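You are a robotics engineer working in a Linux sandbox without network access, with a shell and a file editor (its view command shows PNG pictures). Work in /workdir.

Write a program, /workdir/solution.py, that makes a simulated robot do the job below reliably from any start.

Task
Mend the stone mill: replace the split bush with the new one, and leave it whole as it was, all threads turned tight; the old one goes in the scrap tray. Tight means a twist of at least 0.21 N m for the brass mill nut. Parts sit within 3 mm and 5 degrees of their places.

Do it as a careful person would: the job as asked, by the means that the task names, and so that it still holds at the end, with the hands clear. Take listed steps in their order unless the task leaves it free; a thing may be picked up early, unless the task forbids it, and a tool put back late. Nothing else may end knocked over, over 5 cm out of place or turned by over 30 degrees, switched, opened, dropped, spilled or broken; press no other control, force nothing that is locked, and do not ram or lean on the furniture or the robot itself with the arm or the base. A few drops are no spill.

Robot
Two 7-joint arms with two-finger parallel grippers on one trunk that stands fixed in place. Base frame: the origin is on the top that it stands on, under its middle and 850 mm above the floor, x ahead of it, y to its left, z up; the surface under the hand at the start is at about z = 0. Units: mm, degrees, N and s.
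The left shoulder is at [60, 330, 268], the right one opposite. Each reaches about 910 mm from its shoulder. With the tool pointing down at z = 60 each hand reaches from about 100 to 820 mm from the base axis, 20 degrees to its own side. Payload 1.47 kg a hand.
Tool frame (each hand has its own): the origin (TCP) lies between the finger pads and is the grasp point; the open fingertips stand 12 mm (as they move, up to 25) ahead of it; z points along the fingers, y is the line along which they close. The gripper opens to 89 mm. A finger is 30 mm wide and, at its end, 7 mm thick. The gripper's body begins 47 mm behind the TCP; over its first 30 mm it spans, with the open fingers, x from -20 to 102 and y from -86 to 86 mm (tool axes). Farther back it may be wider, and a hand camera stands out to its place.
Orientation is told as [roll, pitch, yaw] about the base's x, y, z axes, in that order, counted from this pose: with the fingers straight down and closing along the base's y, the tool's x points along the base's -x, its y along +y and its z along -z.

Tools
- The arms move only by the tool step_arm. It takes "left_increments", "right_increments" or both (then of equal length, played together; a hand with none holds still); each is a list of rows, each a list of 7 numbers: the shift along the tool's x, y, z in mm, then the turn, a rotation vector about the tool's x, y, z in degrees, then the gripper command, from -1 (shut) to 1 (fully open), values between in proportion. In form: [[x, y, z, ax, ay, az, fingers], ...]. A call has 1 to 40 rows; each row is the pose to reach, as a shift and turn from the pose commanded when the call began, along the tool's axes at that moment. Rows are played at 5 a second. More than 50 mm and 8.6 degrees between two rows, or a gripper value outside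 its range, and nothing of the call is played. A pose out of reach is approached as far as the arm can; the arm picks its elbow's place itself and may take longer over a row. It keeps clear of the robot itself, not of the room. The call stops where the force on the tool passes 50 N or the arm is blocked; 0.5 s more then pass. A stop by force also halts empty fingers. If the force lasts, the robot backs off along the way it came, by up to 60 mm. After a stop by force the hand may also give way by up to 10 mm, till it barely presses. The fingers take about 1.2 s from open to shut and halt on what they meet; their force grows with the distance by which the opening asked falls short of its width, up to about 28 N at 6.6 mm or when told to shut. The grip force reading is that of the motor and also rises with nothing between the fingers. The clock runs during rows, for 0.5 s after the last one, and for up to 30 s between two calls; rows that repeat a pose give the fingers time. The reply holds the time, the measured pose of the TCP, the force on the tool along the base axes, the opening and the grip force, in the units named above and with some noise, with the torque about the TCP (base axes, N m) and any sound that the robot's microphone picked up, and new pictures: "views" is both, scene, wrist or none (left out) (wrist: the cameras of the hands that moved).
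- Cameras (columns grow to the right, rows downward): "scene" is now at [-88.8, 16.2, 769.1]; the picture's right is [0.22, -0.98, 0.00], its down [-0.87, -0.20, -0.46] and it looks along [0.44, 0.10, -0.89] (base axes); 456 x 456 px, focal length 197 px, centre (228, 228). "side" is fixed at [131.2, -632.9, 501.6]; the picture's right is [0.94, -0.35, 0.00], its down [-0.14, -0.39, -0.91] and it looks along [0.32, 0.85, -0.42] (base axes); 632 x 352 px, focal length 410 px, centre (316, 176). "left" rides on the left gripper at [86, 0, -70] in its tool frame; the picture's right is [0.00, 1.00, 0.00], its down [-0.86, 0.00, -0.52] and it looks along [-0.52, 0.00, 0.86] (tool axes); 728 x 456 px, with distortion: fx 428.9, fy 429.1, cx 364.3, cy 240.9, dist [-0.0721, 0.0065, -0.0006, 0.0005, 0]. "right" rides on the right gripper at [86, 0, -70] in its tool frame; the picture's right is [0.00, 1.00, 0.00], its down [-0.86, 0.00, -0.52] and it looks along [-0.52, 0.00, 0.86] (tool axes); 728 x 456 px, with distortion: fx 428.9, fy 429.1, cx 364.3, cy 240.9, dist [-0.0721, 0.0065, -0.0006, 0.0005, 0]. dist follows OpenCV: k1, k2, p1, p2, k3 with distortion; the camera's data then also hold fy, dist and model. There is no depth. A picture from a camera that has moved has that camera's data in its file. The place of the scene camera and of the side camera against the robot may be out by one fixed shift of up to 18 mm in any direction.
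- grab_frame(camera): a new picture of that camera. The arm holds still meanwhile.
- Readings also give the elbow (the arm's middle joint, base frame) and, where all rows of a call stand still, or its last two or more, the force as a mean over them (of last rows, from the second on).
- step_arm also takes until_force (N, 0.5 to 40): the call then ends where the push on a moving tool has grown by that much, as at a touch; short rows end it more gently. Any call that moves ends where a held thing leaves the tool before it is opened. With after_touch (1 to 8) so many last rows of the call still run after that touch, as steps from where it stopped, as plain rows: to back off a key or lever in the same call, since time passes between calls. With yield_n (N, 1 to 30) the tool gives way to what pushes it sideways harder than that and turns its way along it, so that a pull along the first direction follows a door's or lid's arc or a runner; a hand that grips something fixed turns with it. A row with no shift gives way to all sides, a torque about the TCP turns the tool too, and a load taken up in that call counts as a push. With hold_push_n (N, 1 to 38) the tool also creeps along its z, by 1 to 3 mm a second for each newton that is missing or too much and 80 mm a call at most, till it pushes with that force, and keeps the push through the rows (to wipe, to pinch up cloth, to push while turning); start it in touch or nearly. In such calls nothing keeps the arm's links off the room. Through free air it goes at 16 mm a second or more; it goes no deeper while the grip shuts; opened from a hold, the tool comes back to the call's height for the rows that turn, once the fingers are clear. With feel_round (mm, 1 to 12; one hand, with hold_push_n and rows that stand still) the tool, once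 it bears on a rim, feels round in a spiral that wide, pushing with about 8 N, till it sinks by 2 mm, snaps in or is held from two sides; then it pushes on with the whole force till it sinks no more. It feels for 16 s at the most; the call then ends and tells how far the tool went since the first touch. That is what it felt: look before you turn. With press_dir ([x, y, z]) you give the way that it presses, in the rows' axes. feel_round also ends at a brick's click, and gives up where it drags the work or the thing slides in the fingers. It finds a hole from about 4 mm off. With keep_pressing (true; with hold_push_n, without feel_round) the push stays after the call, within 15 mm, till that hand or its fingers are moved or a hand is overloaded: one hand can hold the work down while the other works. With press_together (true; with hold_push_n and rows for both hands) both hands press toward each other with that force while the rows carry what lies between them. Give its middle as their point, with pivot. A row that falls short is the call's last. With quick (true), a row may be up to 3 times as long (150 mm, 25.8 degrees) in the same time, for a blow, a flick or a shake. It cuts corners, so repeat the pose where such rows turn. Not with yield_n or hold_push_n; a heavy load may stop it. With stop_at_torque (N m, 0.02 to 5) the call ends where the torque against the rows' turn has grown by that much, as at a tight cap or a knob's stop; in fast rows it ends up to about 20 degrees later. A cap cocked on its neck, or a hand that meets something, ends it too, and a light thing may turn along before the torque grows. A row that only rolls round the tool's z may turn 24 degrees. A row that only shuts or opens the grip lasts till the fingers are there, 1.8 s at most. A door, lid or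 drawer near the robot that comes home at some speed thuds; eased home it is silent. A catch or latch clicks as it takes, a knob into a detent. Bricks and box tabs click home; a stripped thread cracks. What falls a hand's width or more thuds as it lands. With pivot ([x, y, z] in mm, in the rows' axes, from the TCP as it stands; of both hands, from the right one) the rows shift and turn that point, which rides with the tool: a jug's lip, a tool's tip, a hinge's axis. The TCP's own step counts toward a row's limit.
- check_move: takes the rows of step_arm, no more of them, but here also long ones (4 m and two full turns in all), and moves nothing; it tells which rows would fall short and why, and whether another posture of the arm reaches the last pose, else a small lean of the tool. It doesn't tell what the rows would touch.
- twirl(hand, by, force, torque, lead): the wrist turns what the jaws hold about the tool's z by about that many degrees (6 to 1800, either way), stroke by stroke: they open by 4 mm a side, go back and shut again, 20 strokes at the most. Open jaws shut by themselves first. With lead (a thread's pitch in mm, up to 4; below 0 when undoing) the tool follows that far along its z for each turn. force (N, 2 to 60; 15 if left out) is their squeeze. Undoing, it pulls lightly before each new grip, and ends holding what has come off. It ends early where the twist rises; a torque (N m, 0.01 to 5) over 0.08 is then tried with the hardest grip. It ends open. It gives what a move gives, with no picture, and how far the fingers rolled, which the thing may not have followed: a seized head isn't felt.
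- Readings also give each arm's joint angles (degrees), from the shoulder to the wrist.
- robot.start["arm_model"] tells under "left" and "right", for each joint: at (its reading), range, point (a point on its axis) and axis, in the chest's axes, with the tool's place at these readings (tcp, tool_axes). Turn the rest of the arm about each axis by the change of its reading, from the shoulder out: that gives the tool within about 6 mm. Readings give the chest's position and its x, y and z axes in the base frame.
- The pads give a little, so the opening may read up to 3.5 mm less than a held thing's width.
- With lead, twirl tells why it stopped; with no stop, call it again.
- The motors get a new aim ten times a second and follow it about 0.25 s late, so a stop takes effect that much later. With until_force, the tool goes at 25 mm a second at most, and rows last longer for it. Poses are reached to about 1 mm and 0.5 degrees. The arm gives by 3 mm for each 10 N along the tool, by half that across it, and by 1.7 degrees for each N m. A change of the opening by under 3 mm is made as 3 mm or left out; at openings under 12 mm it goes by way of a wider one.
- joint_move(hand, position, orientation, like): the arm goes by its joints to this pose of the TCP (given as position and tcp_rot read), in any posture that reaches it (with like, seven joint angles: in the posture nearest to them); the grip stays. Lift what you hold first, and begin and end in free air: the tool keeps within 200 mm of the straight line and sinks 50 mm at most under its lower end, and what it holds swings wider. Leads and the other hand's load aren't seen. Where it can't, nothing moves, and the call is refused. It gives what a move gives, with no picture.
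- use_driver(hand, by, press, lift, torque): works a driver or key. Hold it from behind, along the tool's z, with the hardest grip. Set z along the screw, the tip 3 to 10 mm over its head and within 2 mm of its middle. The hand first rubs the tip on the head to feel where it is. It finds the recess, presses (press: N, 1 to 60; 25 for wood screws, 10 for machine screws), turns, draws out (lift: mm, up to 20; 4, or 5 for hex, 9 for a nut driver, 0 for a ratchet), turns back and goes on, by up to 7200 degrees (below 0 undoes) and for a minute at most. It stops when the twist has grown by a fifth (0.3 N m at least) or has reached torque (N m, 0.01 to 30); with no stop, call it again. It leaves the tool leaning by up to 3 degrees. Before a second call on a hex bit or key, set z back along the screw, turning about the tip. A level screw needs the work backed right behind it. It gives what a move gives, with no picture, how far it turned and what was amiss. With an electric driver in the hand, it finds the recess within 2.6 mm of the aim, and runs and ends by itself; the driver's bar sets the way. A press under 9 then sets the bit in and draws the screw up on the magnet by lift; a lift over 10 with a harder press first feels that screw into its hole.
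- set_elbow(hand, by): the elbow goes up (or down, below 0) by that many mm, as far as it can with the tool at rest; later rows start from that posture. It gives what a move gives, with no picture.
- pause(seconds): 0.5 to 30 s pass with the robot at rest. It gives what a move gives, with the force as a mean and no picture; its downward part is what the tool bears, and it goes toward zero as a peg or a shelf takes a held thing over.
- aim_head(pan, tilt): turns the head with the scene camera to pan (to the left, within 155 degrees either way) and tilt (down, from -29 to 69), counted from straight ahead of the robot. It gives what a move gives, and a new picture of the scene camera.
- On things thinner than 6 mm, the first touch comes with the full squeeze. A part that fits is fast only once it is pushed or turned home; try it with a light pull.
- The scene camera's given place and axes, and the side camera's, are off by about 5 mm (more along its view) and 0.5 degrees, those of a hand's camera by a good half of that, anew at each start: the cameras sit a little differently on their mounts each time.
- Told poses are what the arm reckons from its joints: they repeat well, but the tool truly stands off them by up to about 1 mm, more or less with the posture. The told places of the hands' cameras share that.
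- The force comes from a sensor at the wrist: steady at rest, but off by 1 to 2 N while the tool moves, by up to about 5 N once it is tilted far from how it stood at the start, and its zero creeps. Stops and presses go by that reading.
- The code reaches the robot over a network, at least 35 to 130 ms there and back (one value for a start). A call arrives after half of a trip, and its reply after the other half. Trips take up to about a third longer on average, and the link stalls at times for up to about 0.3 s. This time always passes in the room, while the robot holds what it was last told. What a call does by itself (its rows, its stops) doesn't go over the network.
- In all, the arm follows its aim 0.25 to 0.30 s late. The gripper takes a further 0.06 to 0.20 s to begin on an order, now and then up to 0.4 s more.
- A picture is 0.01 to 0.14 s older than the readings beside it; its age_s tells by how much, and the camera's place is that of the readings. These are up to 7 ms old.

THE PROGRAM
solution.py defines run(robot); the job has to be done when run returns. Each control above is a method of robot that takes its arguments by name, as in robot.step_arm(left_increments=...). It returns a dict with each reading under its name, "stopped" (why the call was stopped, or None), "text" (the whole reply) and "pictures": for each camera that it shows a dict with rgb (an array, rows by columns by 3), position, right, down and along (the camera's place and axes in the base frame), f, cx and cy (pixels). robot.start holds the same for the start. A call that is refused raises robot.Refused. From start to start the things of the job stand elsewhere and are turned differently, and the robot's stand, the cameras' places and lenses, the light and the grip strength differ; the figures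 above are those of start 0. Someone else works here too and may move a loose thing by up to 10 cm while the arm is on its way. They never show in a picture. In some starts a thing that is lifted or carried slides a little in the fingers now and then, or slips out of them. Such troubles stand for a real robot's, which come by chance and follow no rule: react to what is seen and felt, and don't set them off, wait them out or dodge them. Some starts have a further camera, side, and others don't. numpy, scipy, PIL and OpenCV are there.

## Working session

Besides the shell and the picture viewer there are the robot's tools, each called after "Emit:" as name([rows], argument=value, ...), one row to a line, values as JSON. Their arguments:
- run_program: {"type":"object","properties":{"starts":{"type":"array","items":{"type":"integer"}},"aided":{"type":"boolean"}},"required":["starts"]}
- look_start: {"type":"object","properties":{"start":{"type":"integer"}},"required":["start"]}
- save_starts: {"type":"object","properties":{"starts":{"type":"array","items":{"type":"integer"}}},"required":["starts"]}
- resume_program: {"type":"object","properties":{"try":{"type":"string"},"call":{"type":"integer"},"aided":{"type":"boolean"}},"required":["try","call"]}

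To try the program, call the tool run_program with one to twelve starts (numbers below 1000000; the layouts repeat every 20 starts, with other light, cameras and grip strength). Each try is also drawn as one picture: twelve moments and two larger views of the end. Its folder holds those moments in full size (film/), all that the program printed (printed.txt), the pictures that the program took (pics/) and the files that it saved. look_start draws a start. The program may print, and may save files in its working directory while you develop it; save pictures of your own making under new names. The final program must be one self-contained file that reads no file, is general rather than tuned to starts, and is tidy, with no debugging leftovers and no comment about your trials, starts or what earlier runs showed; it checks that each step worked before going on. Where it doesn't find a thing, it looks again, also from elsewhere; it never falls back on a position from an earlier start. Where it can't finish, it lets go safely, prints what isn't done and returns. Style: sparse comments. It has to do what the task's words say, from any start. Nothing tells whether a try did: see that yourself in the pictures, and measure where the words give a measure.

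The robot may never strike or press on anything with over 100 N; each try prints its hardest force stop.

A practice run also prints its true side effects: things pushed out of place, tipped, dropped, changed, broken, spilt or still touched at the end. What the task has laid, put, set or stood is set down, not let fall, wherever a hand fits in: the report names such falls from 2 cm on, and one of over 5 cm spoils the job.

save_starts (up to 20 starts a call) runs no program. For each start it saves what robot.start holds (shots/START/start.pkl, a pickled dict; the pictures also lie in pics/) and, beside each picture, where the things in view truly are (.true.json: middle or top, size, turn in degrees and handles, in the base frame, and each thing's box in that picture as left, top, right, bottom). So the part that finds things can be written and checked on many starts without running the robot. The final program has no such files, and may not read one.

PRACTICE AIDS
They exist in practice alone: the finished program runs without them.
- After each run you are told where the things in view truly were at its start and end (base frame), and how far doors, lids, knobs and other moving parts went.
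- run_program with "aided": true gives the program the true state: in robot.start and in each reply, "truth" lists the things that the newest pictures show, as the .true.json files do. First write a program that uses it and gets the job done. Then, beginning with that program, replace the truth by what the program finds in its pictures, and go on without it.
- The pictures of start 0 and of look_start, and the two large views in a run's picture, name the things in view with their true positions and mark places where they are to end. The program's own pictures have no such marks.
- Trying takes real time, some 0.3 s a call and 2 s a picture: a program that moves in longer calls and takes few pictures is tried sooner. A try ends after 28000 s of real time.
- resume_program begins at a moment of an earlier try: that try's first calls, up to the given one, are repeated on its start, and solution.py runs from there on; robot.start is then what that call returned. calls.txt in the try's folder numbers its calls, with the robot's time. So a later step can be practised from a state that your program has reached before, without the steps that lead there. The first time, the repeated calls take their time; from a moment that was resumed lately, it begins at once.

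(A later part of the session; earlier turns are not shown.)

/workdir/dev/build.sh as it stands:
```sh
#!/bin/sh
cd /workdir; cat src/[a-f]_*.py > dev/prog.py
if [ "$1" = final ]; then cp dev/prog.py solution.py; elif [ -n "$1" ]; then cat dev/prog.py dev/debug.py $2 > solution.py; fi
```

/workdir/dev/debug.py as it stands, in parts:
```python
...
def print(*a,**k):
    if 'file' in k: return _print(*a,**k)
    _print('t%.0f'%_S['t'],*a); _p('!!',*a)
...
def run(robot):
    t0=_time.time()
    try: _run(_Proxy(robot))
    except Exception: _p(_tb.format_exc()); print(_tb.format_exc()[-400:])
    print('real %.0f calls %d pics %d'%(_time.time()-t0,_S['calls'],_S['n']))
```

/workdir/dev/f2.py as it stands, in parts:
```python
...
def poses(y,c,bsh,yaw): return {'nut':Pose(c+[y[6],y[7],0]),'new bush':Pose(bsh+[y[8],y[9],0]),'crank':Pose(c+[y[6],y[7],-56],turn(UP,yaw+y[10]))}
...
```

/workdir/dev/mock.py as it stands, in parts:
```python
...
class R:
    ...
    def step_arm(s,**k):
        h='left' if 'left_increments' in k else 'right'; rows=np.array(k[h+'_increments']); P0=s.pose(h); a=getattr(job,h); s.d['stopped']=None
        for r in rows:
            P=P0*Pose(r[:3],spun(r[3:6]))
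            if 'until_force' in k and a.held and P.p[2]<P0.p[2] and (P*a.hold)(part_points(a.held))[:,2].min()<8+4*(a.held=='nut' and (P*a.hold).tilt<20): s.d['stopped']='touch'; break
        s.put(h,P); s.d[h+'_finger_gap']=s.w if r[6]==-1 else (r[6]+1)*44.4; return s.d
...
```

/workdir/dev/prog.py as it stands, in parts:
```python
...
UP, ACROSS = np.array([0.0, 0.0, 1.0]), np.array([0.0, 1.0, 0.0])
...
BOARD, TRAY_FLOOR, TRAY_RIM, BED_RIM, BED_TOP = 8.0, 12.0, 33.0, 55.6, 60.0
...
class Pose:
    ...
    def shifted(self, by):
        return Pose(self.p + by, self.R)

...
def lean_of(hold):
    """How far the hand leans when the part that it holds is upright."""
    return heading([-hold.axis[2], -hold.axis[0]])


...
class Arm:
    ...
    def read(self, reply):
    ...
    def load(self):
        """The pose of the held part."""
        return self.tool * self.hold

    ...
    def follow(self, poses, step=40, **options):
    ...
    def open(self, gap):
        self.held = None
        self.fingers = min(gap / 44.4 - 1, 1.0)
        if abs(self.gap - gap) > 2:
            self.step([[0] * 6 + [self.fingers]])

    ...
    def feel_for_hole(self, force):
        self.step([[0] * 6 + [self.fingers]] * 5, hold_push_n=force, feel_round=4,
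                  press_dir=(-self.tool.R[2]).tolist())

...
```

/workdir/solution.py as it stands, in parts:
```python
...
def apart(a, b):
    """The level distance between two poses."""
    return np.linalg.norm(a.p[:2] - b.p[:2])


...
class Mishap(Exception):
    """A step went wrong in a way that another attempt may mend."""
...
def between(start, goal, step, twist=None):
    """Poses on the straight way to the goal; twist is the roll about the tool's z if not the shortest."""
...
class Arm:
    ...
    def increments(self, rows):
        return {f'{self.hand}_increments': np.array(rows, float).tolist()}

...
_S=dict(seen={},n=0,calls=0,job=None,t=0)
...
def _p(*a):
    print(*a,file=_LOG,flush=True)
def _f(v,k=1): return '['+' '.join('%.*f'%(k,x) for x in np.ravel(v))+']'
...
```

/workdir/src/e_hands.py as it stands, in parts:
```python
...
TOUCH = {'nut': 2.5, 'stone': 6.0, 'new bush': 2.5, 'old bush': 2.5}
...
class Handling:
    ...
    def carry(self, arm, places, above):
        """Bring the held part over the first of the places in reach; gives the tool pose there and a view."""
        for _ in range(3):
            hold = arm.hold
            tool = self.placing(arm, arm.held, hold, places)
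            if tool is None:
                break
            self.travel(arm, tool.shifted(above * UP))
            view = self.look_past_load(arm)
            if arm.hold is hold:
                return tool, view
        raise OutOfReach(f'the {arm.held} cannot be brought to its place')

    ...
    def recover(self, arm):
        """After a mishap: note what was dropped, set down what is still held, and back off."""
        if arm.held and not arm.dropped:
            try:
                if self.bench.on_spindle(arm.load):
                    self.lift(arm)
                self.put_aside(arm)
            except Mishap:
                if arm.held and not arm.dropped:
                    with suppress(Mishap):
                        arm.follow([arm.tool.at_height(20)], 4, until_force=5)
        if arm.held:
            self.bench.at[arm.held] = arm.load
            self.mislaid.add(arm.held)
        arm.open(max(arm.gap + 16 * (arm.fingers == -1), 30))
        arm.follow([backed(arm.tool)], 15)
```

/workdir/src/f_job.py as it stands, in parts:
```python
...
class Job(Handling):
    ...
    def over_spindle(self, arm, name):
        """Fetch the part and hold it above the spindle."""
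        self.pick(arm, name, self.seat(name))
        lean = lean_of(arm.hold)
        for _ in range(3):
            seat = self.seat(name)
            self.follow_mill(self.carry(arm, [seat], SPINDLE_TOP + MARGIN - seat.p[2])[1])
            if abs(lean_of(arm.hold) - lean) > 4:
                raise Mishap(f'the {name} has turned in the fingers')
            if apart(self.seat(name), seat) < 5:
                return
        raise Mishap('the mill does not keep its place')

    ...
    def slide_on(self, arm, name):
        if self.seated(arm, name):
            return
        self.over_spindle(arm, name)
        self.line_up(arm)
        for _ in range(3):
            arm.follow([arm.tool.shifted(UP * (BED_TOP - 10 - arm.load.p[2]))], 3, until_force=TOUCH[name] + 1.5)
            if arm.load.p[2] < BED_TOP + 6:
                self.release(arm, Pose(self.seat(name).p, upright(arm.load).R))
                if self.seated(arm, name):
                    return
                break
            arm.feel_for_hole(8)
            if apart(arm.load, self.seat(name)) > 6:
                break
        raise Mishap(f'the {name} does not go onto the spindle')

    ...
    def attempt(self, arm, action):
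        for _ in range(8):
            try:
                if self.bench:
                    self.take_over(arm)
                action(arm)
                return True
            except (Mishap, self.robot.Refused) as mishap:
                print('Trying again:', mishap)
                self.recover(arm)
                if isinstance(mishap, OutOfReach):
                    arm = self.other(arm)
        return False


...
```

```bash
cd /workdir && python3 - <<'E'
import re
def sub(f,a,b):
    s=open(f).read(); assert s.count(a)==1,(f,a); open(f,'w').write(s.replace(a,b))
sub('src/f_job.py',"if abs(lean_of(arm.hold) - lean) > 4:","if abs(lean_of(arm.hold) - lean) > (12 if name == 'stone' else 4):")
sub('src/f_job.py',"""        for _ in range(3):
            arm.follow([arm.tool.shifted(UP * (BED_TOP - 10 - arm.load.p[2]))], 3, until_force=TOUCH[name] + 1.5)
""","""        for push, feel in ((1.5, False), (4, True), (4, True), (4, False)):
            arm.follow([arm.tool.shifted(UP * (BED_TOP - 10 - arm.load.p[2]))], 3, until_force=TOUCH[name] + push)
""")
sub('src/f_job.py',"""            arm.feel_for_hole(8)
""","""            if feel:
                arm.feel_for_hole(8)
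""")
sub('src/f_job.py',"except (Mishap, self.robot.Refused) as mishap:","except Exception as mishap:")
sub('src/e_hands.py',"""            except Mishap:
                if arm.held""","""            except Exception:
                if arm.held""")
E
python3 - <<'E'
import json,glob
for n in range(20):
    for f in sorted(glob.glob('/workdir/shots/%d/pics/*scene*.true.json'%n)):
        t=json.load(open(f)); t=t['things'] if isinstance(t,dict) else t
        print(n,[x['centre'][:2] for x in t if x['name']=='stone mill bed'],end='; ')
E
ls shots/0 shots/0/pics
```

```text
0 [[335.0, 96.0]]; 1 [[250.0, 70.0]]; 2 [[265.0, 15.0]]; 3 [[305.0, 69.0]]; 4 [[246.0, -30.0]]; 5 [[276.0, -4.0]]; 6 [[286.0, 82.0]]; 7 [[285.0, -30.0]]; 8 [[262.0, -54.0]]; 9 [[318.0, 81.0]]; 10 [[260.0, -10.0]]; 11 [[254.0, -29.0]]; 12 [[261.0, -168.0]]; 13 [[350.0, -18.0]]; 14 [[287.0, 90.0]]; 15 [[280.0, 16.0]]; 16 [[268.0, -84.0]]; 17 [[267.0, -60.0]]; 18 [[255.0, 1.0]]; 19 [[240.0, 27.0]]; shots/0:
pics
start.pkl

shots/0/pics:
000_left.json
000_left.png
000_left.true.json
000_right.json
000_right.png
000_right.true.json
000_scene.json
000_scene.png
000_scene.true.json
000_side.json
000_side.png
000_side.true.json
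```

```bash
cd /workdir && cat > dev/inject.py <<'E'

# ---- practice only: let go of a part on its way, to exercise the recovery ----
_BEDS=[(335,96),(250,70),(265,15),(305,69),(246,-30),(276,-4),(286,82),(285,-30),(262,-54),(318,81),(260,-10),(254,-29),(261,-168),(350,-18),(287,90),(280,16),(268,-84),(267,-60),(255,1),(240,27)]
_S['plan']=None
_fol=Arm.follow
def _follow(s,poses,step=40,**o):
    if s.held and _sys._getframe(1).f_code.co_name=='travel':
        if _S['plan'] is None:
            b=np.array(_S['seen']['bed'][0][:2]); k=int(np.argmin(np.linalg.norm(np.array(_BEDS)-b,axis=1))); _S['plan']=list(_PLANS.get(k,[])); _p('PLAN',k,_S['plan'])
        bed=_S['job'].bench.at['bed']
        for item in _S['plan']:
            name,way,r=item
            d=np.array([apart(p*s.hold,bed) for p in poses])
            if name==s.held and ((way=='off' and d[0]<10 and d[-1]>100) or (way=='on' and d[-1]<10 and d[0]>100)):
                _S['plan'].remove(item)
                fine=[p for a,b in zip([s.tool]+poses,poses) for p in between(a,b,2)]
                at=min(fine,key=lambda p:abs(apart(p*s.hold,bed)-r))
                k=int((d<r).sum() if way=='off' else (d>r).sum())
                _fol(s,poses[:k]+[at],step)
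                print('INJECTED drop of',name,way,r,_f(s.load.p))
                s.robot.step_arm(**s.increments([[0]*6+[min(1,(s.gap+(40 if name=='stone' else 24))/44.4-1)]]*2))
                s.read(s.robot.step_arm(**s.increments([[0]*6+[-1]])))
                if s.dropped: raise Mishap(f'the {s.held} slipped out of the fingers')
                return _fol(s,poses[k:],step,**o)
    return _fol(s,poses,step,**o)
Arm.follow=_follow
E
cat > dev/plan1.py <<'E'

_PLANS={0:[('nut','off',35),('new bush','on',70)],1:[('nut','off',75),('old bush','off',70)],2:[('stone','off',30)],3:[('stone','off',80),('nut','on',40)],
4:[('old bush','off',30),('new bush','on',108)],5:[('old bush','off',130),('stone','on',100)],6:[('new bush','on',30),('nut','on',80)],7:[('stone','on',40)],
8:[('nut','off',100),('new bush','on',50)],9:[('old bush','off',90),('nut','on',12)],10:[('stone','off',130),('new bush','on',85)],11:[('nut','off',18),('stone','on',70)]}
E
dev/build.sh dbg "dev/inject.py dev/plan1.py" && python3 -c "import ast;ast.parse(open('solution.py').read())" && tail -5 solution.py | cut -c1-80
```

```text
Arm.follow=_follow

_PLANS={0:[('nut','off',35),('new bush','on',70)],1:[('nut','off',75),('old bush
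4:[('old bush','off',30),('new bush','on',108)],5:[('old bush','off',130),('ston
8:[('nut','off',100),('new bush','on',50)],9:[('old bush','off',90),('nut','on',
```

Emit:
run_program(starts=[20,21,22,23,24,25,26,27,28,29,30,31], aided=true)

```text
start 20: the program ran to its end; ended at 619 s after 383 calls; force stops 0; side effects: none; picture: runs/011_start20/film.png
truly, at the start (base frame, mm): stone mill bed middle [335.0, 96.0, 68.0], turned -90.0 degrees; new bush middle [255.0, 383.0, 36.0], turned -90.0 degrees; top millstone middle [335.0, 132.0, 93.0], turned -90.0 degrees; brass mill nut middle [335.0, 113.0, 126.0], turned -90.0 degrees; split bush middle [335.0, 113.0, 88.0], turned -90.0 degrees; mill scrap top [334.0, -130.0, 12.0], turned -90.0 degrees; stone mill leaflet middle [583.0, 8.0, 133.0], turned -90.0 degrees; market dial scale pan middle [637.0, 343.0, 203.0], slid to 0.0 (shut 0.0, open 16.0); label printer print button middle [510.0, 495.0, 78.0], slid to -0.0 (shut 0.0, open 2.0); mill board middle [335.0, 113.0, 4.0], turned -90.0 degrees; cookie can lid middle [265.0, 485.0, 2.0], turned 90.0 degrees; scrap tray middle [334.0, -130.0, 21.0], turned -90.0 degrees; label printer roll cover middle [583.0, 520.0, 104.0], turned to -0.0 degrees (shut 0.0, open 100.0); empty cookie can middle [270.0, 590.0, 50.0], turned 90.0 degrees; market dial scale middle [634.0, 343.0, 85.0], turned -91.0 degrees; label printer middle [533.0, 520.0, 51.0], turned -90.0 degrees
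truly, at the end (base frame, mm): stone mill bed middle [334.0, 95.0, 68.0], turned -90.0 degrees; new bush middle [335.0, 113.0, 88.0], turned -135.0 degrees; top millstone middle [334.0, 131.0, 93.0], turned -90.0 degrees; brass mill nut middle [334.0, 112.0, 126.0], turned -44.0 degrees; split bush middle [337.0, -130.0, 40.0], turned -127.0 degrees; mill scrap top [334.0, -130.0, 12.0], turned -90.0 degrees; can seamer lifting lever middle [478.0, 720.0, 124.0], turned to 0.0 degrees (shut 0.0, open 50.0); can seamer middle [505.0, 820.0, 150.0], turned -90.0 degrees; empty cookie can middle [270.0, 590.0, 50.0], turned 90.0 degrees; label printer print button middle [510.0, 495.0, 78.0], slid to -0.0 (shut 0.0, open 2.0); full cookie can middle [270.0, 700.0, 50.0], turned 90.0 degrees; impulse bag sealer film dial middle [499.0, -545.0, 56.0], turned to 0.0 degrees (shut 0.0, open 90.0); label printer roll cover middle [583.0, 520.0, 104.0], turned to -0.0 degrees (shut 0.0, open 100.0); impulse bag sealer press arm middle [550.0, -364.0, 132.0], turned to -24.0 degrees (shut -24.0, open 0.0); wafer rolls bag middle [319.0, -439.0, 13.0]; cookie can lid middle [265.0, 485.0, 2.0], turned 90.0 degrees
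truly, parts that move: market dial scale pan slides from 0 (shut) to 16 (open) mm: 0 at the start, 0 to 0 on the way, 0 at the end; label printer print button slides from 0 (shut) to 2 (open) mm: -0 at the start, -0 to -0 on the way, -0 at the end; label printer roll cover turns from 0 (shut) to 100 (open) degrees: -0 at the start, -0 to -0 on the way, -0 at the end; can seamer start button slides from 0 (shut) to 2 (open) mm: -0 at the start, -0 to -0 on the way, -0 at the end; can seamer chuck turns from 0 (shut) to 360 (open) degrees: -0 at the start, -0 to -0 on the way, -0 at the end; can seamer lifting lever turns from 0 (shut) to 50 (open) degrees: 0 at the start, 0 to 0 on the way, 0 at the end; impulse bag sealer film dial turns from 0 (shut) to 90 (open) degrees: 0 at the start, 0 to 0 on the way, 0 at the end; impulse bag sealer press arm turns from -24 (shut) to 0 (open) degrees: -24 at the start, -24 to -24 on the way, -24 at the end
t207 INJECTED drop of nut off 35 [313.2 140.4 146.3]
t210 Trying again: the nut slipped out of the fingers
t345 INJECTED drop of new bush on 70 [314.6 180.5 86.5]
t347 Trying again: the new bush slipped out of the fingers
t619 The mill is mended.
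t619 real 1749 calls 383 pics 43

start 21: the program ran to its end; ended at 540 s after 381 calls; force stops 0; side effects: none; picture: runs/011_start21/film.png
truly, at the start (base frame, mm): stone mill bed middle [250.0, 70.0, 68.0], turned -93.0 degrees; new bush middle [187.0, 361.0, 36.0], turned -93.0 degrees; top millstone middle [252.0, 105.0, 93.0], turned -93.0 degrees; brass mill nut middle [251.0, 87.0, 126.0], turned -93.0 degrees; mill scrap top [237.0, -156.0, 12.0], turned -93.0 degrees; market dial scale pan middle [519.0, 343.0, 203.0], slid to 0.0 (shut 0.0, open 16.0); market dial scale middle [516.0, 343.0, 85.0], turned -93.0 degrees; stone mill leaflet middle [526.0, 11.0, 133.0], turned -93.0 degrees; label printer print button middle [460.0, 495.0, 78.0], slid to -0.0 (shut 0.0, open 2.0); label printer roll cover middle [533.0, 520.0, 104.0], turned to -0.0 degrees (shut 0.0, open 100.0); label printer plug middle [681.0, 480.0, 130.0], turned -90.0 degrees; label printer middle [482.0, 520.0, 51.0], turned -90.0 degrees; label printer cord middle [646.0, 490.0, 31.0]; impulse bag sealer press arm middle [500.0, -364.0, 132.0], turned to -24.0 degrees (shut -24.0, open 0.0); can seamer lifting lever middle [428.0, 720.0, 124.0], turned to 0.0 degrees (shut 0.0, open 50.0); cookie can lid middle [215.0, 485.0, 2.0], turned 90.0 degrees
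truly, at the end (base frame, mm): stone mill bed middle [250.0, 70.0, 68.0], turned -93.0 degrees; new bush middle [187.0, 361.0, 36.0], turned -93.0 degrees; top millstone middle [252.0, 105.0, 93.0], turned -93.0 degrees; brass mill nut middle [227.0, 13.0, 52.0], turned -149.0 degrees; mill scrap top [237.0, -156.0, 12.0], turned -93.0 degrees; can seamer chuck middle [420.0, 820.0, 190.0], turned to -0.0 degrees (shut 0.0, open 360.0); can seamer lifting lever middle [428.0, 720.0, 124.0], turned to 0.0 degrees (shut 0.0, open 50.0); cookie can lid middle [220.0, 700.0, 102.0], turned 90.0 degrees; can seamer middle [455.0, 820.0, 150.0], turned -90.0 degrees; label printer print button middle [460.0, 495.0, 78.0], slid to -0.0 (shut 0.0, open 2.0); market dial scale pan middle [519.0, 343.0, 203.0], slid to 0.0 (shut 0.0, open 16.0); label printer roll cover middle [533.0, 520.0, 104.0], turned to -0.0 degrees (shut 0.0, open 100.0); impulse bag sealer film dial middle [449.0, -545.0, 56.0], turned to 0.0 degrees (shut 0.0, open 90.0); empty cookie can middle [220.0, 590.0, 50.0], turned 90.0 degrees; cashew cookie middle [220.0, 700.0, 43.0], turned 90.0 degrees; impulse bag sealer press arm middle [500.0, -364.0, 132.0], turned to -24.0 degrees (shut -24.0, open 0.0)
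truly, parts that move: market dial scale pan slides from 0 (shut) to 16 (open) mm: 0 at the start, 0 to 0 on the way, 0 at the end; label printer print button slides from 0 (shut) to 2 (open) mm: -0 at the start, -0 to -0 on the way, -0 at the end; label printer roll cover turns from 0 (shut) to 100 (open) degrees: -0 at the start, -0 to -0 on the way, -0 at the end; impulse bag sealer press arm turns from -24 (shut) to 0 (open) degrees: -24 at the start, -24 to -24 on the way, -24 at the end; can seamer lifting lever turns from 0 (shut) to 50 (open) degrees: 0 at the start, 0 to 0 on the way, 0 at the end; can seamer chuck turns from 0 (shut) to 360 (open) degrees: -0 at the start, -0 to -0 on the way, -0 at the end; impulse bag sealer film dial turns from 0 (shut) to 90 (open) degrees: 0 at the start, 0 to 0 on the way, 0 at the end
t203 Trying again: the nut slipped out of the fingers
t257 Trying again: the nut does not stay in sight
t340 Trying again: the nut does not stay in sight
t404 INJECTED drop of nut off 75 [210.1 25.2 137.4]
t407 Trying again: the nut slipped out of the fingers
t433 Trying again: the right hand cannot get at the nut
t466 Trying again: the left hand cannot get at the nut
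t494 Trying again: the right hand cannot get at the nut
t526 Trying again: the left hand cannot get at the nut
t540 Not done: take off the nut; take off the top stone; put the split bush in the scrap tray; fit the new bush; put the top stone back; screw the nut on tight
t540 real 1508 calls 381 pics 39

start 22: the program ran to its end; ended at 578 s after 333 calls; force stops 0; side effects: none; picture: runs/011_start22/film.png
truly, at the start (base frame, mm): stone mill bed middle [265.0, 15.0, 68.0], turned -90.0 degrees; new bush middle [185.0, 302.0, 36.0], turned -90.0 degrees; top millstone middle [265.0, 51.0, 93.0], turned -90.0 degrees; brass mill nut middle [265.0, 32.0, 126.0], turned -90.0 degrees; mill scrap top [265.0, -211.0, 12.0], turned -90.0 degrees; market dial scale pan middle [544.0, 375.0, 203.0], slid to 0.0 (shut 0.0, open 16.0); market dial scale middle [541.0, 375.0, 85.0], turned -89.0 degrees; impulse bag sealer press arm middle [550.0, -314.0, 132.0], turned to -24.0 degrees (shut -24.0, open 0.0); stone mill leaflet middle [553.0, 58.0, 133.0], turned -93.0 degrees; scrap tray middle [265.0, -211.0, 21.0], turned -90.0 degrees; mill board middle [265.0, 32.0, 4.0], turned -90.0 degrees; label printer print button middle [510.0, 545.0, 78.0], slid to -0.0 (shut 0.0, open 2.0); wafer rolls bag middle [320.0, -389.0, 13.0]; impulse bag sealer middle [500.0, -350.0, 43.0], turned -90.0 degrees; label printer roll cover middle [583.0, 570.0, 104.0], turned to -0.0 degrees (shut 0.0, open 100.0); cookie can lid middle [265.0, 535.0, 2.0], turned 90.0 degrees
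truly, at the end (base frame, mm): stone mill bed middle [267.0, 14.0, 68.0], turned -90.0 degrees; new bush middle [267.0, 32.0, 88.0], turned -128.0 degrees; top millstone middle [268.0, 50.0, 93.0], turned -90.0 degrees; brass mill nut middle [267.0, 31.0, 126.0], turned 158.0 degrees; split bush middle [268.0, -211.0, 40.0], turned -117.0 degrees; mill scrap top [266.0, -211.0, 12.0], turned -90.0 degrees; can seamer lifting lever middle [477.0, 770.0, 124.0], turned to 0.0 degrees (shut 0.0, open 50.0); market dial scale pan middle [544.0, 375.0, 203.0], slid to 0.0 (shut 0.0, open 16.0); label printer print button middle [510.0, 545.0, 78.0], slid to -0.0 (shut 0.0, open 2.0); empty cookie can middle [270.0, 640.0, 50.0], turned 90.0 degrees; label printer roll cover middle [583.0, 570.0, 104.0], turned to -0.0 degrees (shut 0.0, open 100.0); impulse bag sealer film dial middle [499.0, -495.0, 56.0], turned to 0.0 degrees (shut 0.0, open 90.0); full cookie can middle [270.0, 750.0, 50.0], turned 90.0 degrees; can seamer middle [505.0, 870.0, 150.0], turned -90.0 degrees; cashew cookie middle [270.0, 750.0, 34.0], turned 90.0 degrees; cashew cookie middle [270.0, 750.0, 25.0], turned 90.0 degrees
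truly, parts that move: market dial scale pan slides from 0 (shut) to 16 (open) mm: 0 at the start, 0 to 0 on the way, 0 at the end; impulse bag sealer press arm turns from -24 (shut) to 0 (open) degrees: -24 at the start, -24 to -24 on the way, -24 at the end; label printer print button slides from 0 (shut) to 2 (open) mm: -0 at the start, -0 to -0 on the way, -0 at the end; label printer roll cover turns from 0 (shut) to 100 (open) degrees: -0 at the start, -0 to -0 on the way, -0 at the end; can seamer lifting lever turns from 0 (shut) to 50 (open) degrees: 0 at the start, 0 to 0 on the way, 0 at the end; impulse bag sealer film dial turns from 0 (shut) to 90 (open) degrees: 0 at the start, 0 to 0 on the way, 0 at the end
t245 INJECTED drop of stone off 30 [274.2 62.5 149.9]
t249 Trying again: the stone slipped out of the fingers
t578 The mill is mended.
t578 real 1654 calls 333 pics 38

start 23: the program ran to its end; ended at 691 s after 419 calls; force stops 0; side effects: none; picture: runs/011_start23/film.png
truly, at the start (base frame, mm): stone mill bed middle [305.0, 69.0, 68.0], turned -99.0 degrees; new bush middle [268.0, 365.0, 36.0], turned -99.0 degrees; top millstone middle [310.0, 104.0, 93.0], turned -99.0 degrees; brass mill nut middle [307.0, 86.0, 126.0], turned -99.0 degrees; split bush middle [307.0, 86.0, 88.0], turned -99.0 degrees; mill scrap top [271.0, -154.0, 12.0], turned -99.0 degrees; market dial scale pan middle [648.0, 330.0, 203.0], slid to -0.0 (shut 0.0, open 16.0); label printer print button middle [510.0, 495.0, 78.0], slid to -0.0 (shut 0.0, open 2.0); market dial scale middle [645.0, 329.0, 85.0], turned -88.0 degrees; scrap tray middle [271.0, -154.0, 21.0], turned -99.0 degrees; mill board middle [307.0, 86.0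, 4.0], turned -99.0 degrees; label printer roll cover middle [583.0, 520.0, 104.0], turned to -0.0 degrees (shut 0.0, open 100.0); cookie can lid middle [265.0, 485.0, 2.0], turned 90.0 degrees; stone mill leaflet middle [584.0, 9.0, 133.0], turned -89.0 degrees; label printer middle [532.0, 520.0, 51.0], turned -90.0 degrees; empty cookie can middle [270.0, 590.0, 50.0], turned 90.0 degrees
truly, at the end (base frame, mm): stone mill bed middle [304.0, 69.0, 68.0], turned -99.0 degrees; new bush middle [306.0, 85.0, 88.0], turned -158.0 degrees; top millstone middle [308.0, 104.0, 93.0], turned -98.0 degrees; brass mill nut middle [306.0, 85.0, 126.0], turned 138.0 degrees; split bush middle [272.0, -153.0, 40.0], turned -112.0 degrees; mill scrap top [270.0, -155.0, 12.0], turned -99.0 degrees; can seamer lifting lever middle [478.0, 720.0, 124.0], turned to 0.0 degrees (shut 0.0, open 50.0); can seamer middle [505.0, 820.0, 150.0], turned -90.0 degrees; empty cookie can middle [270.0, 590.0, 50.0], turned 90.0 degrees; label printer print button middle [510.0, 495.0, 78.0], slid to -0.0 (shut 0.0, open 2.0); impulse bag sealer film dial middle [499.0, -545.0, 56.0], turned to 0.0 degrees (shut 0.0, open 90.0); label printer roll cover middle [583.0, 520.0, 104.0], turned to -0.0 degrees (shut 0.0, open 100.0); impulse bag sealer press arm middle [550.0, -364.0, 132.0], turned to -24.0 degrees (shut -24.0, open 0.0); wafer rolls bag middle [320.0, -439.0, 13.0]; cookie can lid middle [265.0, 485.0, 2.0], turned 90.0 degrees
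truly, parts that move: market dial scale pan slides from 0 (shut) to 16 (open) mm: -0 at the start, -0 to -0 on the way, -0 at the end; label printer print button slides from 0 (shut) to 2 (open) mm: -0 at the start, -0 to -0 on the way, -0 at the end; label printer roll cover turns from 0 (shut) to 100 (open) degrees: -0 at the start, -0 to -0 on the way, -0 at the end; can seamer lifting lever turns from 0 (shut) to 50 (open) degrees: 0 at the start, 0 to 0 on the way, 0 at the end; impulse bag sealer film dial turns from 0 (shut) to 90 (open) degrees: 0 at the start, 0 to 0 on the way, 0 at the end; impulse bag sealer press arm turns from -24 (shut) to 0 (open) degrees: -24 at the start, -24 to -24 on the way, -24 at the end
t246 INJECTED drop of stone off 80 [337.5 158.2 145.4]
t250 Trying again: the stone slipped out of the fingers
t291 Trying again: the stone is nowhere to be seen
t514 INJECTED drop of nut on 40 [289.6 122.2 146.9]
t517 Trying again: the nut slipped out of the fingers
t690 The mill is mended.
t690 real 1793 calls 419 pics 53

start 24: the program ran to its end; ended at 723 s after 419 calls; force stops 0; side effects: none; picture: runs/011_start24/film.png
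truly, at the start (base frame, mm): stone mill bed middle [246.0, -30.0, 68.0], turned -89.0 degrees; new bush middle [160.0, 255.0, 36.0], turned -89.0 degrees; top millstone middle [246.0, 6.0, 93.0], turned -89.0 degrees; brass mill nut middle [246.0, -13.0, 126.0], turned -89.0 degrees; mill scrap top [252.0, -256.0, 12.0], turned -89.0 degrees; impulse bag sealer press arm middle [550.0, -414.0, 132.0], turned to -24.0 degrees (shut -24.0, open 0.0); market dial scale pan middle [593.0, 268.0, 203.0], slid to 0.0 (shut 0.0, open 16.0); stone mill leaflet middle [554.0, -47.0, 133.0], turned -92.0 degrees; scrap tray middle [252.0, -256.0, 21.0], turned -89.0 degrees; market dial scale middle [589.0, 268.0, 85.0], turned -91.0 degrees; mill board middle [246.0, -13.0, 4.0], turned -89.0 degrees; impulse bag sealer middle [500.0, -450.0, 43.0], turned -90.0 degrees; wafer rolls bag middle [320.0, -489.0, 13.0]; label printer print button middle [510.0, 445.0, 78.0], slid to -0.0 (shut 0.0, open 2.0)
truly, at the end (base frame, mm): stone mill bed middle [247.0, -30.0, 68.0], turned -89.0 degrees; new bush middle [211.0, 121.0, 21.0], turned 37.0 degrees; top millstone middle [292.0, 227.0, 41.0], turned -89.0 degrees; brass mill nut middle [242.0, 131.0, 18.0], turned -6.0 degrees; split bush middle [254.0, -256.0, 40.0], turned -155.0 degrees; mill scrap top [252.0, -256.0, 12.0], turned -89.0 degrees; can seamer chuck middle [470.0, 770.0, 190.0], turned to -0.0 degrees (shut 0.0, open 360.0); cookie can lid middle [270.0, 650.0, 102.0], turned 90.0 degrees; can seamer lifting lever middle [478.0, 670.0, 124.0], turned to 0.0 degrees (shut 0.0, open 50.0); can seamer middle [505.0, 770.0, 150.0], turned -90.0 degrees; cashew cookie middle [270.0, 650.0, 43.0],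 turned 90.0 degrees; full cookie can middle [270.0, 650.0, 50.0], turned 90.0 degrees; empty cookie can middle [270.0, 540.0, 50.0], turned 90.0 degrees; impulse bag sealer film dial middle [499.0, -595.0, 56.0], turned to 0.0 degrees (shut 0.0, open 90.0); impulse bag sealer press arm middle [550.0, -414.0, 132.0], turned to -24.0 degrees (shut -24.0, open 0.0); wafer rolls bag middle [320.0, -489.0, 13.0]
truly, parts that move: impulse bag sealer press arm turns from -24 (shut) to 0 (open) degrees: -24 at the start, -24 to -24 on the way, -24 at the end; market dial scale pan slides from 0 (shut) to 16 (open) mm: 0 at the start, 0 to 0 on the way, 0 at the end; label printer print button slides from 0 (shut) to 2 (open) mm: -0 at the start, -0 to -0 on the way, -0 at the end; can seamer chuck turns from 0 (shut) to 360 (open) degrees: -0 at the start, -0 to -0 on the way, -0 at the end; can seamer lifting lever turns from 0 (shut) to 50 (open) degrees: 0 at the start, 0 to 0 on the way, 0 at the end; can seamer turntable turns from 0 (shut) to 360 (open) degrees: -0 at the start, -0 to -0 on the way, -0 at the end; impulse bag sealer film dial turns from 0 (shut) to 90 (open) degrees: 0 at the start, 0 to 0 on the way, 0 at the end; label printer roll cover turns from 0 (shut) to 100 (open) degrees: -0 at the start, -0 to -0 on the way, -0 at the end
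t275 INJECTED drop of old bush off 30 [247.1 -43.3 150.1]
t278 Trying again: the old bush slipped out of the fingers
t367 INJECTED drop of new bush on 108 [213.9 88.4 78.0]
t370 Trying again: the new bush slipped out of the fingers
t422 Trying again: the new bush is nowhere to be seen
t483 Trying again: the new bush is nowhere to be seen
t580 Trying again: the new bush is nowhere to be seen
t615 Trying again: the right hand cannot get at the new bush
t643 Trying again: the left hand cannot get at the new bush
t676 Trying again: the right hand cannot get at the new bush
t707 Trying again: the left hand cannot get at the new bush
t723 Not done: fit the new bush; put the top stone back; screw the nut on tight
t723 real 1752 calls 419 pics 69

start 25: the program ran to its end; ended at 612 s after 350 calls; force stops 0; side effects: none; picture: runs/011_start25/film.png
truly, at the start (base frame, mm): stone mill bed middle [276.0, -4.0, 68.0], turned -91.0 degrees; new bush middle [201.0, 284.0, 36.0], turned -91.0 degrees; top millstone middle [276.0, 31.0, 93.0], turned -91.0 degrees; brass mill nut middle [276.0, 13.0, 126.0], turned -91.0 degrees; mill scrap top [272.0, -230.0, 12.0], turned -91.0 degrees; market dial scale pan middle [559.0, 287.0, 203.0], slid to 0.0 (shut 0.0, open 16.0); stone mill leaflet middle [548.0, -50.0, 133.0], turned -89.0 degrees; market dial scale middle [556.0, 286.0, 85.0], turned -79.0 degrees; scrap tray middle [272.0, -230.0, 21.0], turned -91.0 degrees; impulse bag sealer press arm middle [550.0, -414.0, 132.0], turned to -24.0 degrees (shut -24.0, open 0.0); mill board middle [276.0, 13.0, 4.0], turned -91.0 degrees; label printer print button middle [510.0, 445.0, 78.0], slid to -0.0 (shut 0.0, open 2.0)
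truly, at the end (base frame, mm): stone mill bed middle [275.0, -4.0, 68.0], turned -91.0 degrees; new bush middle [275.0, 13.0, 88.0], turned -112.0 degrees; top millstone middle [274.0, 32.0, 93.0], turned -91.0 degrees; brass mill nut middle [275.0, 13.0, 126.0], turned 167.0 degrees; split bush middle [272.0, -229.0, 40.0], turned -128.0 degrees; mill scrap top [271.0, -230.0, 12.0], turned -91.0 degrees; can seamer chuck middle [470.0, 770.0, 190.0], turned to -0.0 degrees (shut 0.0, open 360.0); cookie can lid middle [270.0, 650.0, 102.0], turned 90.0 degrees; can seamer lifting lever middle [478.0, 670.0, 124.0], turned to 0.0 degrees (shut 0.0, open 50.0); can seamer middle [505.0, 770.0, 150.0], turned -90.0 degrees; cashew cookie middle [270.0, 650.0, 43.0], turned 90.0 degrees; full cookie can middle [270.0, 650.0, 50.0], turned 90.0 degrees; cashew cookie middle [270.0, 650.0, 34.0], turned 90.0 degrees; empty cookie can middle [270.0, 540.0, 50.0], turned 90.0 degrees; cashew cookie middle [270.0, 650.0, 25.0], turned 90.0 degrees; impulse bag sealer press arm middle [550.0, -414.0, 132.0], turned to -24.0 degrees (shut -24.0, open 0.0)
truly, parts that move: market dial scale pan slides from 0 (shut) to 16 (open) mm: 0 at the start, 0 to 0 on the way, 0 at the end; impulse bag sealer press arm turns from -24 (shut) to 0 (open) degrees: -24 at the start, -24 to -24 on the way, -24 at the end; label printer print button slides from 0 (shut) to 2 (open) mm: -0 at the start, -0 to -0 on the way, -0 at the end; can seamer chuck turns from 0 (shut) to 360 (open) degrees: -0 at the start, -0 to -0 on the way, -0 at the end; can seamer lifting lever turns from 0 (shut) to 50 (open) degrees: 0 at the start, 0 to 0 on the way, 0 at the end; can seamer turntable turns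 from 0 (shut) to 360 (open) degrees: -0 at the start, -0 to -0 on the way, -0 at the end; label printer roll cover turns from 0 (shut) to 100 (open) degrees: -0 at the start, -0 to -0 on the way, -0 at the end; impulse bag sealer film dial turns from 0 (shut) to 90 (open) degrees: 0 at the start, 0 to 0 on the way, 0 at the end
t279 INJECTED drop of old bush off 130 [272.6 -115.8 77.6]
t392 INJECTED drop of stone on 100 [304.6 107.0 81.0]
t396 Trying again: the stone slipped out of the fingers
t612 The mill is mended.
t612 real 1795 calls 350 pics 38

start 26: the program ran to its end; ended at 682 s after 299 calls; force stops 0; side effects: none; picture: runs/011_start26/film.png
truly, at the start (base frame, mm): stone mill bed middle [286.0, 82.0, 68.0], turned -93.0 degrees; new bush middle [222.0, 373.0, 36.0], turned -93.0 degrees; top millstone middle [288.0, 118.0, 93.0], turned -93.0 degrees; brass mill nut middle [287.0, 99.0, 126.0], turned -93.0 degrees; split bush middle [287.0, 99.0, 88.0], turned -93.0 degrees; mill scrap top [273.0, -144.0, 12.0], turned -93.0 degrees; stone mill leaflet middle [541.0, 8.0, 133.0], turned -91.0 degrees; market dial scale pan middle [599.0, 332.0, 203.0], slid to 0.0 (shut 0.0, open 16.0); label printer print button middle [510.0, 495.0, 78.0], slid to -0.0 (shut 0.0, open 2.0); mill board middle [287.0, 99.0, 4.0], turned -93.0 degrees; market dial scale middle [596.0, 332.0, 85.0], turned -95.0 degrees; label printer roll cover middle [583.0, 520.0, 104.0], turned to -0.0 degrees (shut 0.0, open 100.0); scrap tray middle [273.0, -144.0, 21.0], turned -93.0 degrees; cookie can lid middle [265.0, 485.0, 2.0], turned 90.0 degrees; empty cookie can middle [270.0, 590.0, 50.0], turned 90.0 degrees; impulse bag sealer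 press arm middle [550.0, -364.0, 132.0], turned to -24.0 degrees (shut -24.0, open 0.0)
truly, at the end (base frame, mm): stone mill bed middle [286.0, 82.0, 68.0], turned -93.0 degrees; new bush middle [287.0, 100.0, 88.0], turned -157.0 degrees; top millstone middle [289.0, 119.0, 93.0], turned -93.0 degrees; brass mill nut middle [267.0, 28.0, 52.0], turned -121.0 degrees; split bush middle [276.0, -142.0, 40.0], turned -112.0 degrees; mill scrap top [273.0, -144.0, 12.0], turned -93.0 degrees; cookie can lid middle [270.0, 700.0, 102.0], turned 90.0 degrees; can seamer chuck middle [470.0, 820.0, 190.0], turned to -0.0 degrees (shut 0.0, open 360.0); can seamer lifting lever middle [478.0, 720.0, 124.0], turned to 0.0 degrees (shut 0.0, open 50.0); can seamer middle [505.0, 820.0, 150.0], turned -90.0 degrees; empty cookie can middle [270.0, 590.0, 50.0], turned 90.0 degrees; cashew cookie middle [270.0, 700.0, 43.0], turned 90.0 degrees; label printer print button middle [510.0, 495.0, 78.0], slid to -0.0 (shut 0.0, open 2.0); full cookie can middle [270.0, 700.0, 50.0], turned 90.0 degrees; impulse bag sealer film dial middle [499.0, -545.0, 56.0], turned to 0.0 degrees (shut 0.0, open 90.0); label printer roll cover middle [583.0, 520.0, 104.0], turned to -0.0 degrees (shut 0.0, open 100.0)
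truly, parts that move: market dial scale pan slides from 0 (shut) to 16 (open) mm: 0 at the start, 0 to 0 on the way, 0 at the end; label printer print button slides from 0 (shut) to 2 (open) mm: -0 at the start, -0 to -0 on the way, -0 at the end; label printer roll cover turns from 0 (shut) to 100 (open) degrees: -0 at the start, -0 to -0 on the way, -0 at the end; impulse bag sealer press arm turns from -24 (shut) to 0 (open) degrees: -24 at the start, -24 to -24 on the way, -24 at the end; can seamer chuck turns from 0 (shut) to 360 (open) degrees: -0 at the start, -0 to -0 on the way, -0 at the end; can seamer lifting lever turns from 0 (shut) to 50 (open) degrees: 0 at the start, 0 to 0 on the way, 0 at the end; impulse bag sealer film dial turns from 0 (shut) to 90 (open) degrees: 0 at the start, 0 to 0 on the way, 0 at the end
t312 INJECTED drop of new bush on 30 [280.7 128.6 151.1]
t315 Trying again: the new bush slipped out of the fingers
t436 INJECTED drop of nut on 80 [241.7 32.6 116.2]
t440 Trying again: the nut slipped out of the fingers
t472 Trying again: the right hand cannot get at the nut
t505 Trying again: the left hand cannot get at the nut
t537 Trying again: the right hand cannot get at the nut
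t569 Trying again: the left hand cannot get at the nut
t598 Trying again: the right hand cannot get at the nut
t633 Trying again: the left hand cannot get at the nut
t667 Trying again: the right hand cannot get at the nut
t682 Not done: screw the nut on tight
t682 real 1739 calls 299 pics 37

start 27: the program ran to its end; ended at 570 s after 337 calls; force stops 0; side effects: none; picture: runs/011_start27/film.png
truly, at the start (base frame, mm): stone mill bed middle [285.0, -30.0, 68.0], turned -92.0 degrees; new bush middle [214.0, 260.0, 36.0], turned -92.0 degrees; top millstone middle [286.0, 6.0, 93.0], turned -92.0 degrees; brass mill nut middle [285.0, -13.0, 126.0], turned -92.0 degrees; mill scrap top [277.0, -256.0, 12.0], turned -92.0 degrees; market dial scale pan middle [561.0, 274.0, 203.0], slid to 0.0 (shut 0.0, open 16.0); stone mill leaflet middle [564.0, -50.0, 133.0], turned -93.0 degrees; market dial scale middle [558.0, 274.0, 85.0], turned -91.0 degrees; scrap tray middle [277.0, -256.0, 21.0], turned -92.0 degrees; impulse bag sealer press arm middle [550.0, -414.0, 132.0], turned to -24.0 degrees (shut -24.0, open 0.0); mill board middle [285.0, -13.0, 4.0], turned -92.0 degrees
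truly, at the end (base frame, mm): stone mill bed middle [286.0, -28.0, 68.0], turned -92.0 degrees; new bush middle [286.0, -12.0, 88.0], turned -125.0 degrees; top millstone middle [287.0, 7.0, 93.0], turned -91.0 degrees; brass mill nut middle [287.0, -11.0, 126.0], turned 125.0 degrees; split bush middle [278.0, -255.0, 40.0], turned -143.0 degrees; mill scrap top [278.0, -255.0, 12.0], turned -92.0 degrees; can seamer chuck middle [470.0, 770.0, 190.0], turned to 0.0 degrees (shut 0.0, open 360.0); cookie can lid middle [270.0, 650.0, 102.0], turned 90.0 degrees; can seamer lifting lever middle [478.0, 670.0, 124.0], turned to 0.0 degrees (shut 0.0, open 50.0); can seamer middle [505.0, 770.0, 150.0], turned -90.0 degrees; cashew cookie middle [270.0, 650.0, 43.0], turned 90.0 degrees; full cookie can middle [270.0, 650.0, 50.0], turned 90.0 degrees; empty cookie can middle [270.0, 540.0, 50.0], turned 90.0 degrees; impulse bag sealer film dial middle [499.0, -595.0, 56.0], turned to 0.0 degrees (shut 0.0, open 90.0); impulse bag sealer press arm middle [550.0, -414.0, 132.0], turned to -24.0 degrees (shut -24.0, open 0.0); label printer print button middle [510.0, 445.0, 78.0], slid to -0.0 (shut 0.0, open 2.0)
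truly, parts that move: market dial scale pan slides from 0 (shut) to 16 (open) mm: 0 at the start, 0 to 0 on the way, 0 at the end; impulse bag sealer press arm turns from -24 (shut) to 0 (open) degrees: -24 at the start, -24 to -24 on the way, -24 at the end; can seamer lifting lever turns from 0 (shut) to 50 (open) degrees: 0 at the start, 0 to 0 on the way, 0 at the end; label printer print button slides from 0 (shut) to 2 (open) mm: -0 at the start, -0 to -0 on the way, -0 at the end; can seamer turntable turns from 0 (shut) to 360 (open) degrees: 0 at the start, 0 to 0 on the way, 0 at the end; impulse bag sealer film dial turns from 0 (shut) to 90 (open) degrees: 0 at the start, 0 to 0 on the way, 0 at the end; label printer roll cover turns from 0 (shut) to 100 (open) degrees: -0 at the start, -0 to -0 on the way, -0 at the end; can seamer chuck turns from 0 (shut) to 360 (open) degrees: 0 at the start, 0 to 0 on the way, 0 at the end
t367 INJECTED drop of stone on 40 [295.1 26.7 149.8]
t371 Trying again: the stone slipped out of the fingers
t570 The mill is mended.
t570 real 1614 calls 337 pics 38

start 28: the program ran to its end; ended at 458 s after 281 calls; force stops 0; side effects: none; picture: runs/011_start28/film.png
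truly, at the start (base frame, mm): stone mill bed middle [262.0, -54.0, 68.0], turned -88.0 degrees; new bush middle [172.0, 230.0, 36.0], turned -88.0 degrees; top millstone middle [261.0, -19.0, 93.0], turned -88.0 degrees; brass mill nut middle [261.0, -37.0, 126.0], turned -88.0 degrees; mill scrap top [270.0, -280.0, 12.0], turned -88.0 degrees; market dial scale pan middle [607.0, 248.0, 203.0], slid to 0.0 (shut 0.0, open 16.0); stone mill leaflet middle [524.0, -94.0, 133.0], turned -96.0 degrees; market dial scale middle [603.0, 248.0, 85.0], turned -93.0 degrees; mill board middle [262.0, -37.0, 4.0], turned -88.0 degrees; scrap tray middle [270.0, -280.0, 21.0], turned -88.0 degrees; label printer print button middle [510.0, 395.0, 78.0], slid to -0.0 (shut 0.0, open 2.0); impulse bag sealer press arm middle [550.0, -464.0, 132.0], turned to -24.0 degrees (shut -24.0, open 0.0); label printer roll cover middle [583.0, 420.0, 104.0], turned to -0.0 degrees (shut 0.0, open 100.0)
truly, at the end (base frame, mm): stone mill bed middle [263.0, -54.0, 68.0], turned -88.0 degrees; new bush middle [142.0, 287.0, 32.0], turned -6.0 degrees; top millstone middle [262.0, -18.0, 93.0], turned -88.0 degrees; brass mill nut middle [46.0, 245.0, 12.0], turned -165.0 degrees; mill scrap top [270.0, -280.0, 12.0], turned -88.0 degrees; cookie can lid middle [270.0, 600.0, 102.0], turned 90.0 degrees; can seamer lifting lever middle [478.0, 620.0, 124.0], turned to 0.0 degrees (shut 0.0, open 50.0); can seamer middle [505.0, 720.0, 150.0], turned -90.0 degrees; cashew cookie middle [270.0, 600.0, 43.0], turned 90.0 degrees; impulse bag sealer press arm middle [550.0, -464.0, 132.0], turned to -24.0 degrees (shut -24.0, open 0.0); full cookie can middle [270.0, 600.0, 50.0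], turned 90.0 degrees; cashew cookie middle [270.0, 600.0, 34.0], turned 90.0 degrees; cashew cookie middle [270.0, 600.0, 25.0], turned 90.0 degrees; empty cookie can middle [270.0, 490.0, 50.0], turned 90.0 degrees; can seamer turntable middle [470.0, 720.0, 58.0], turned to -0.0 degrees (shut 0.0, open 360.0); cashew cookie middle [270.0, 600.0, 16.0], turned 90.0 degrees
truly, parts that move: market dial scale pan slides from 0 (shut) to 16 (open) mm: 0 at the start, 0 to 0 on the way, 0 at the end; label printer print button slides from 0 (shut) to 2 (open) mm: -0 at the start, -0 to -0 on the way, -0 at the end; impulse bag sealer press arm turns from -24 (shut) to 0 (open) degrees: -24 at the start, -24 to -24 on the way, -24 at the end; label printer roll cover turns from 0 (shut) to 100 (open) degrees: -0 at the start, -0 to -0 on the way, -0 at the end; can seamer chuck turns from 0 (shut) to 360 (open) degrees: -0 at the start, -0 to -0 on the way, -0 at the end; can seamer lifting lever turns from 0 (shut) to 50 (open) degrees: 0 at the start, 0 to 0 on the way, 0 at the end; can seamer turntable turns from 0 (shut) to 360 (open) degrees: -0 at the start, -0 to -0 on the way, -0 at the end
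t209 INJECTED drop of nut off 100 [251.2 64.6 145.9]
t212 Trying again: the nut slipped out of the fingers
t240 Trying again: the right hand cannot get at the nut
t272 Trying again: the left hand cannot get at the nut
t307 Trying again: the right hand cannot get at the nut
t340 Trying again: the left hand cannot get at the nut
t374 Trying again: the right hand cannot get at the nut
t406 Trying again: the left hand cannot get at the nut
t440 Trying again: the right hand cannot get at the nut
t458 Not done: take off the nut; take off the top stone; put the split bush in the scrap tray; fit the new bush; put the top stone back; screw the nut on tight
t458 real 1379 calls 281 pics 19

start 29: the program ran to its end; ended at 831 s after 582 calls; force stops 0; side effects: none; picture: runs/011_start29/film.png
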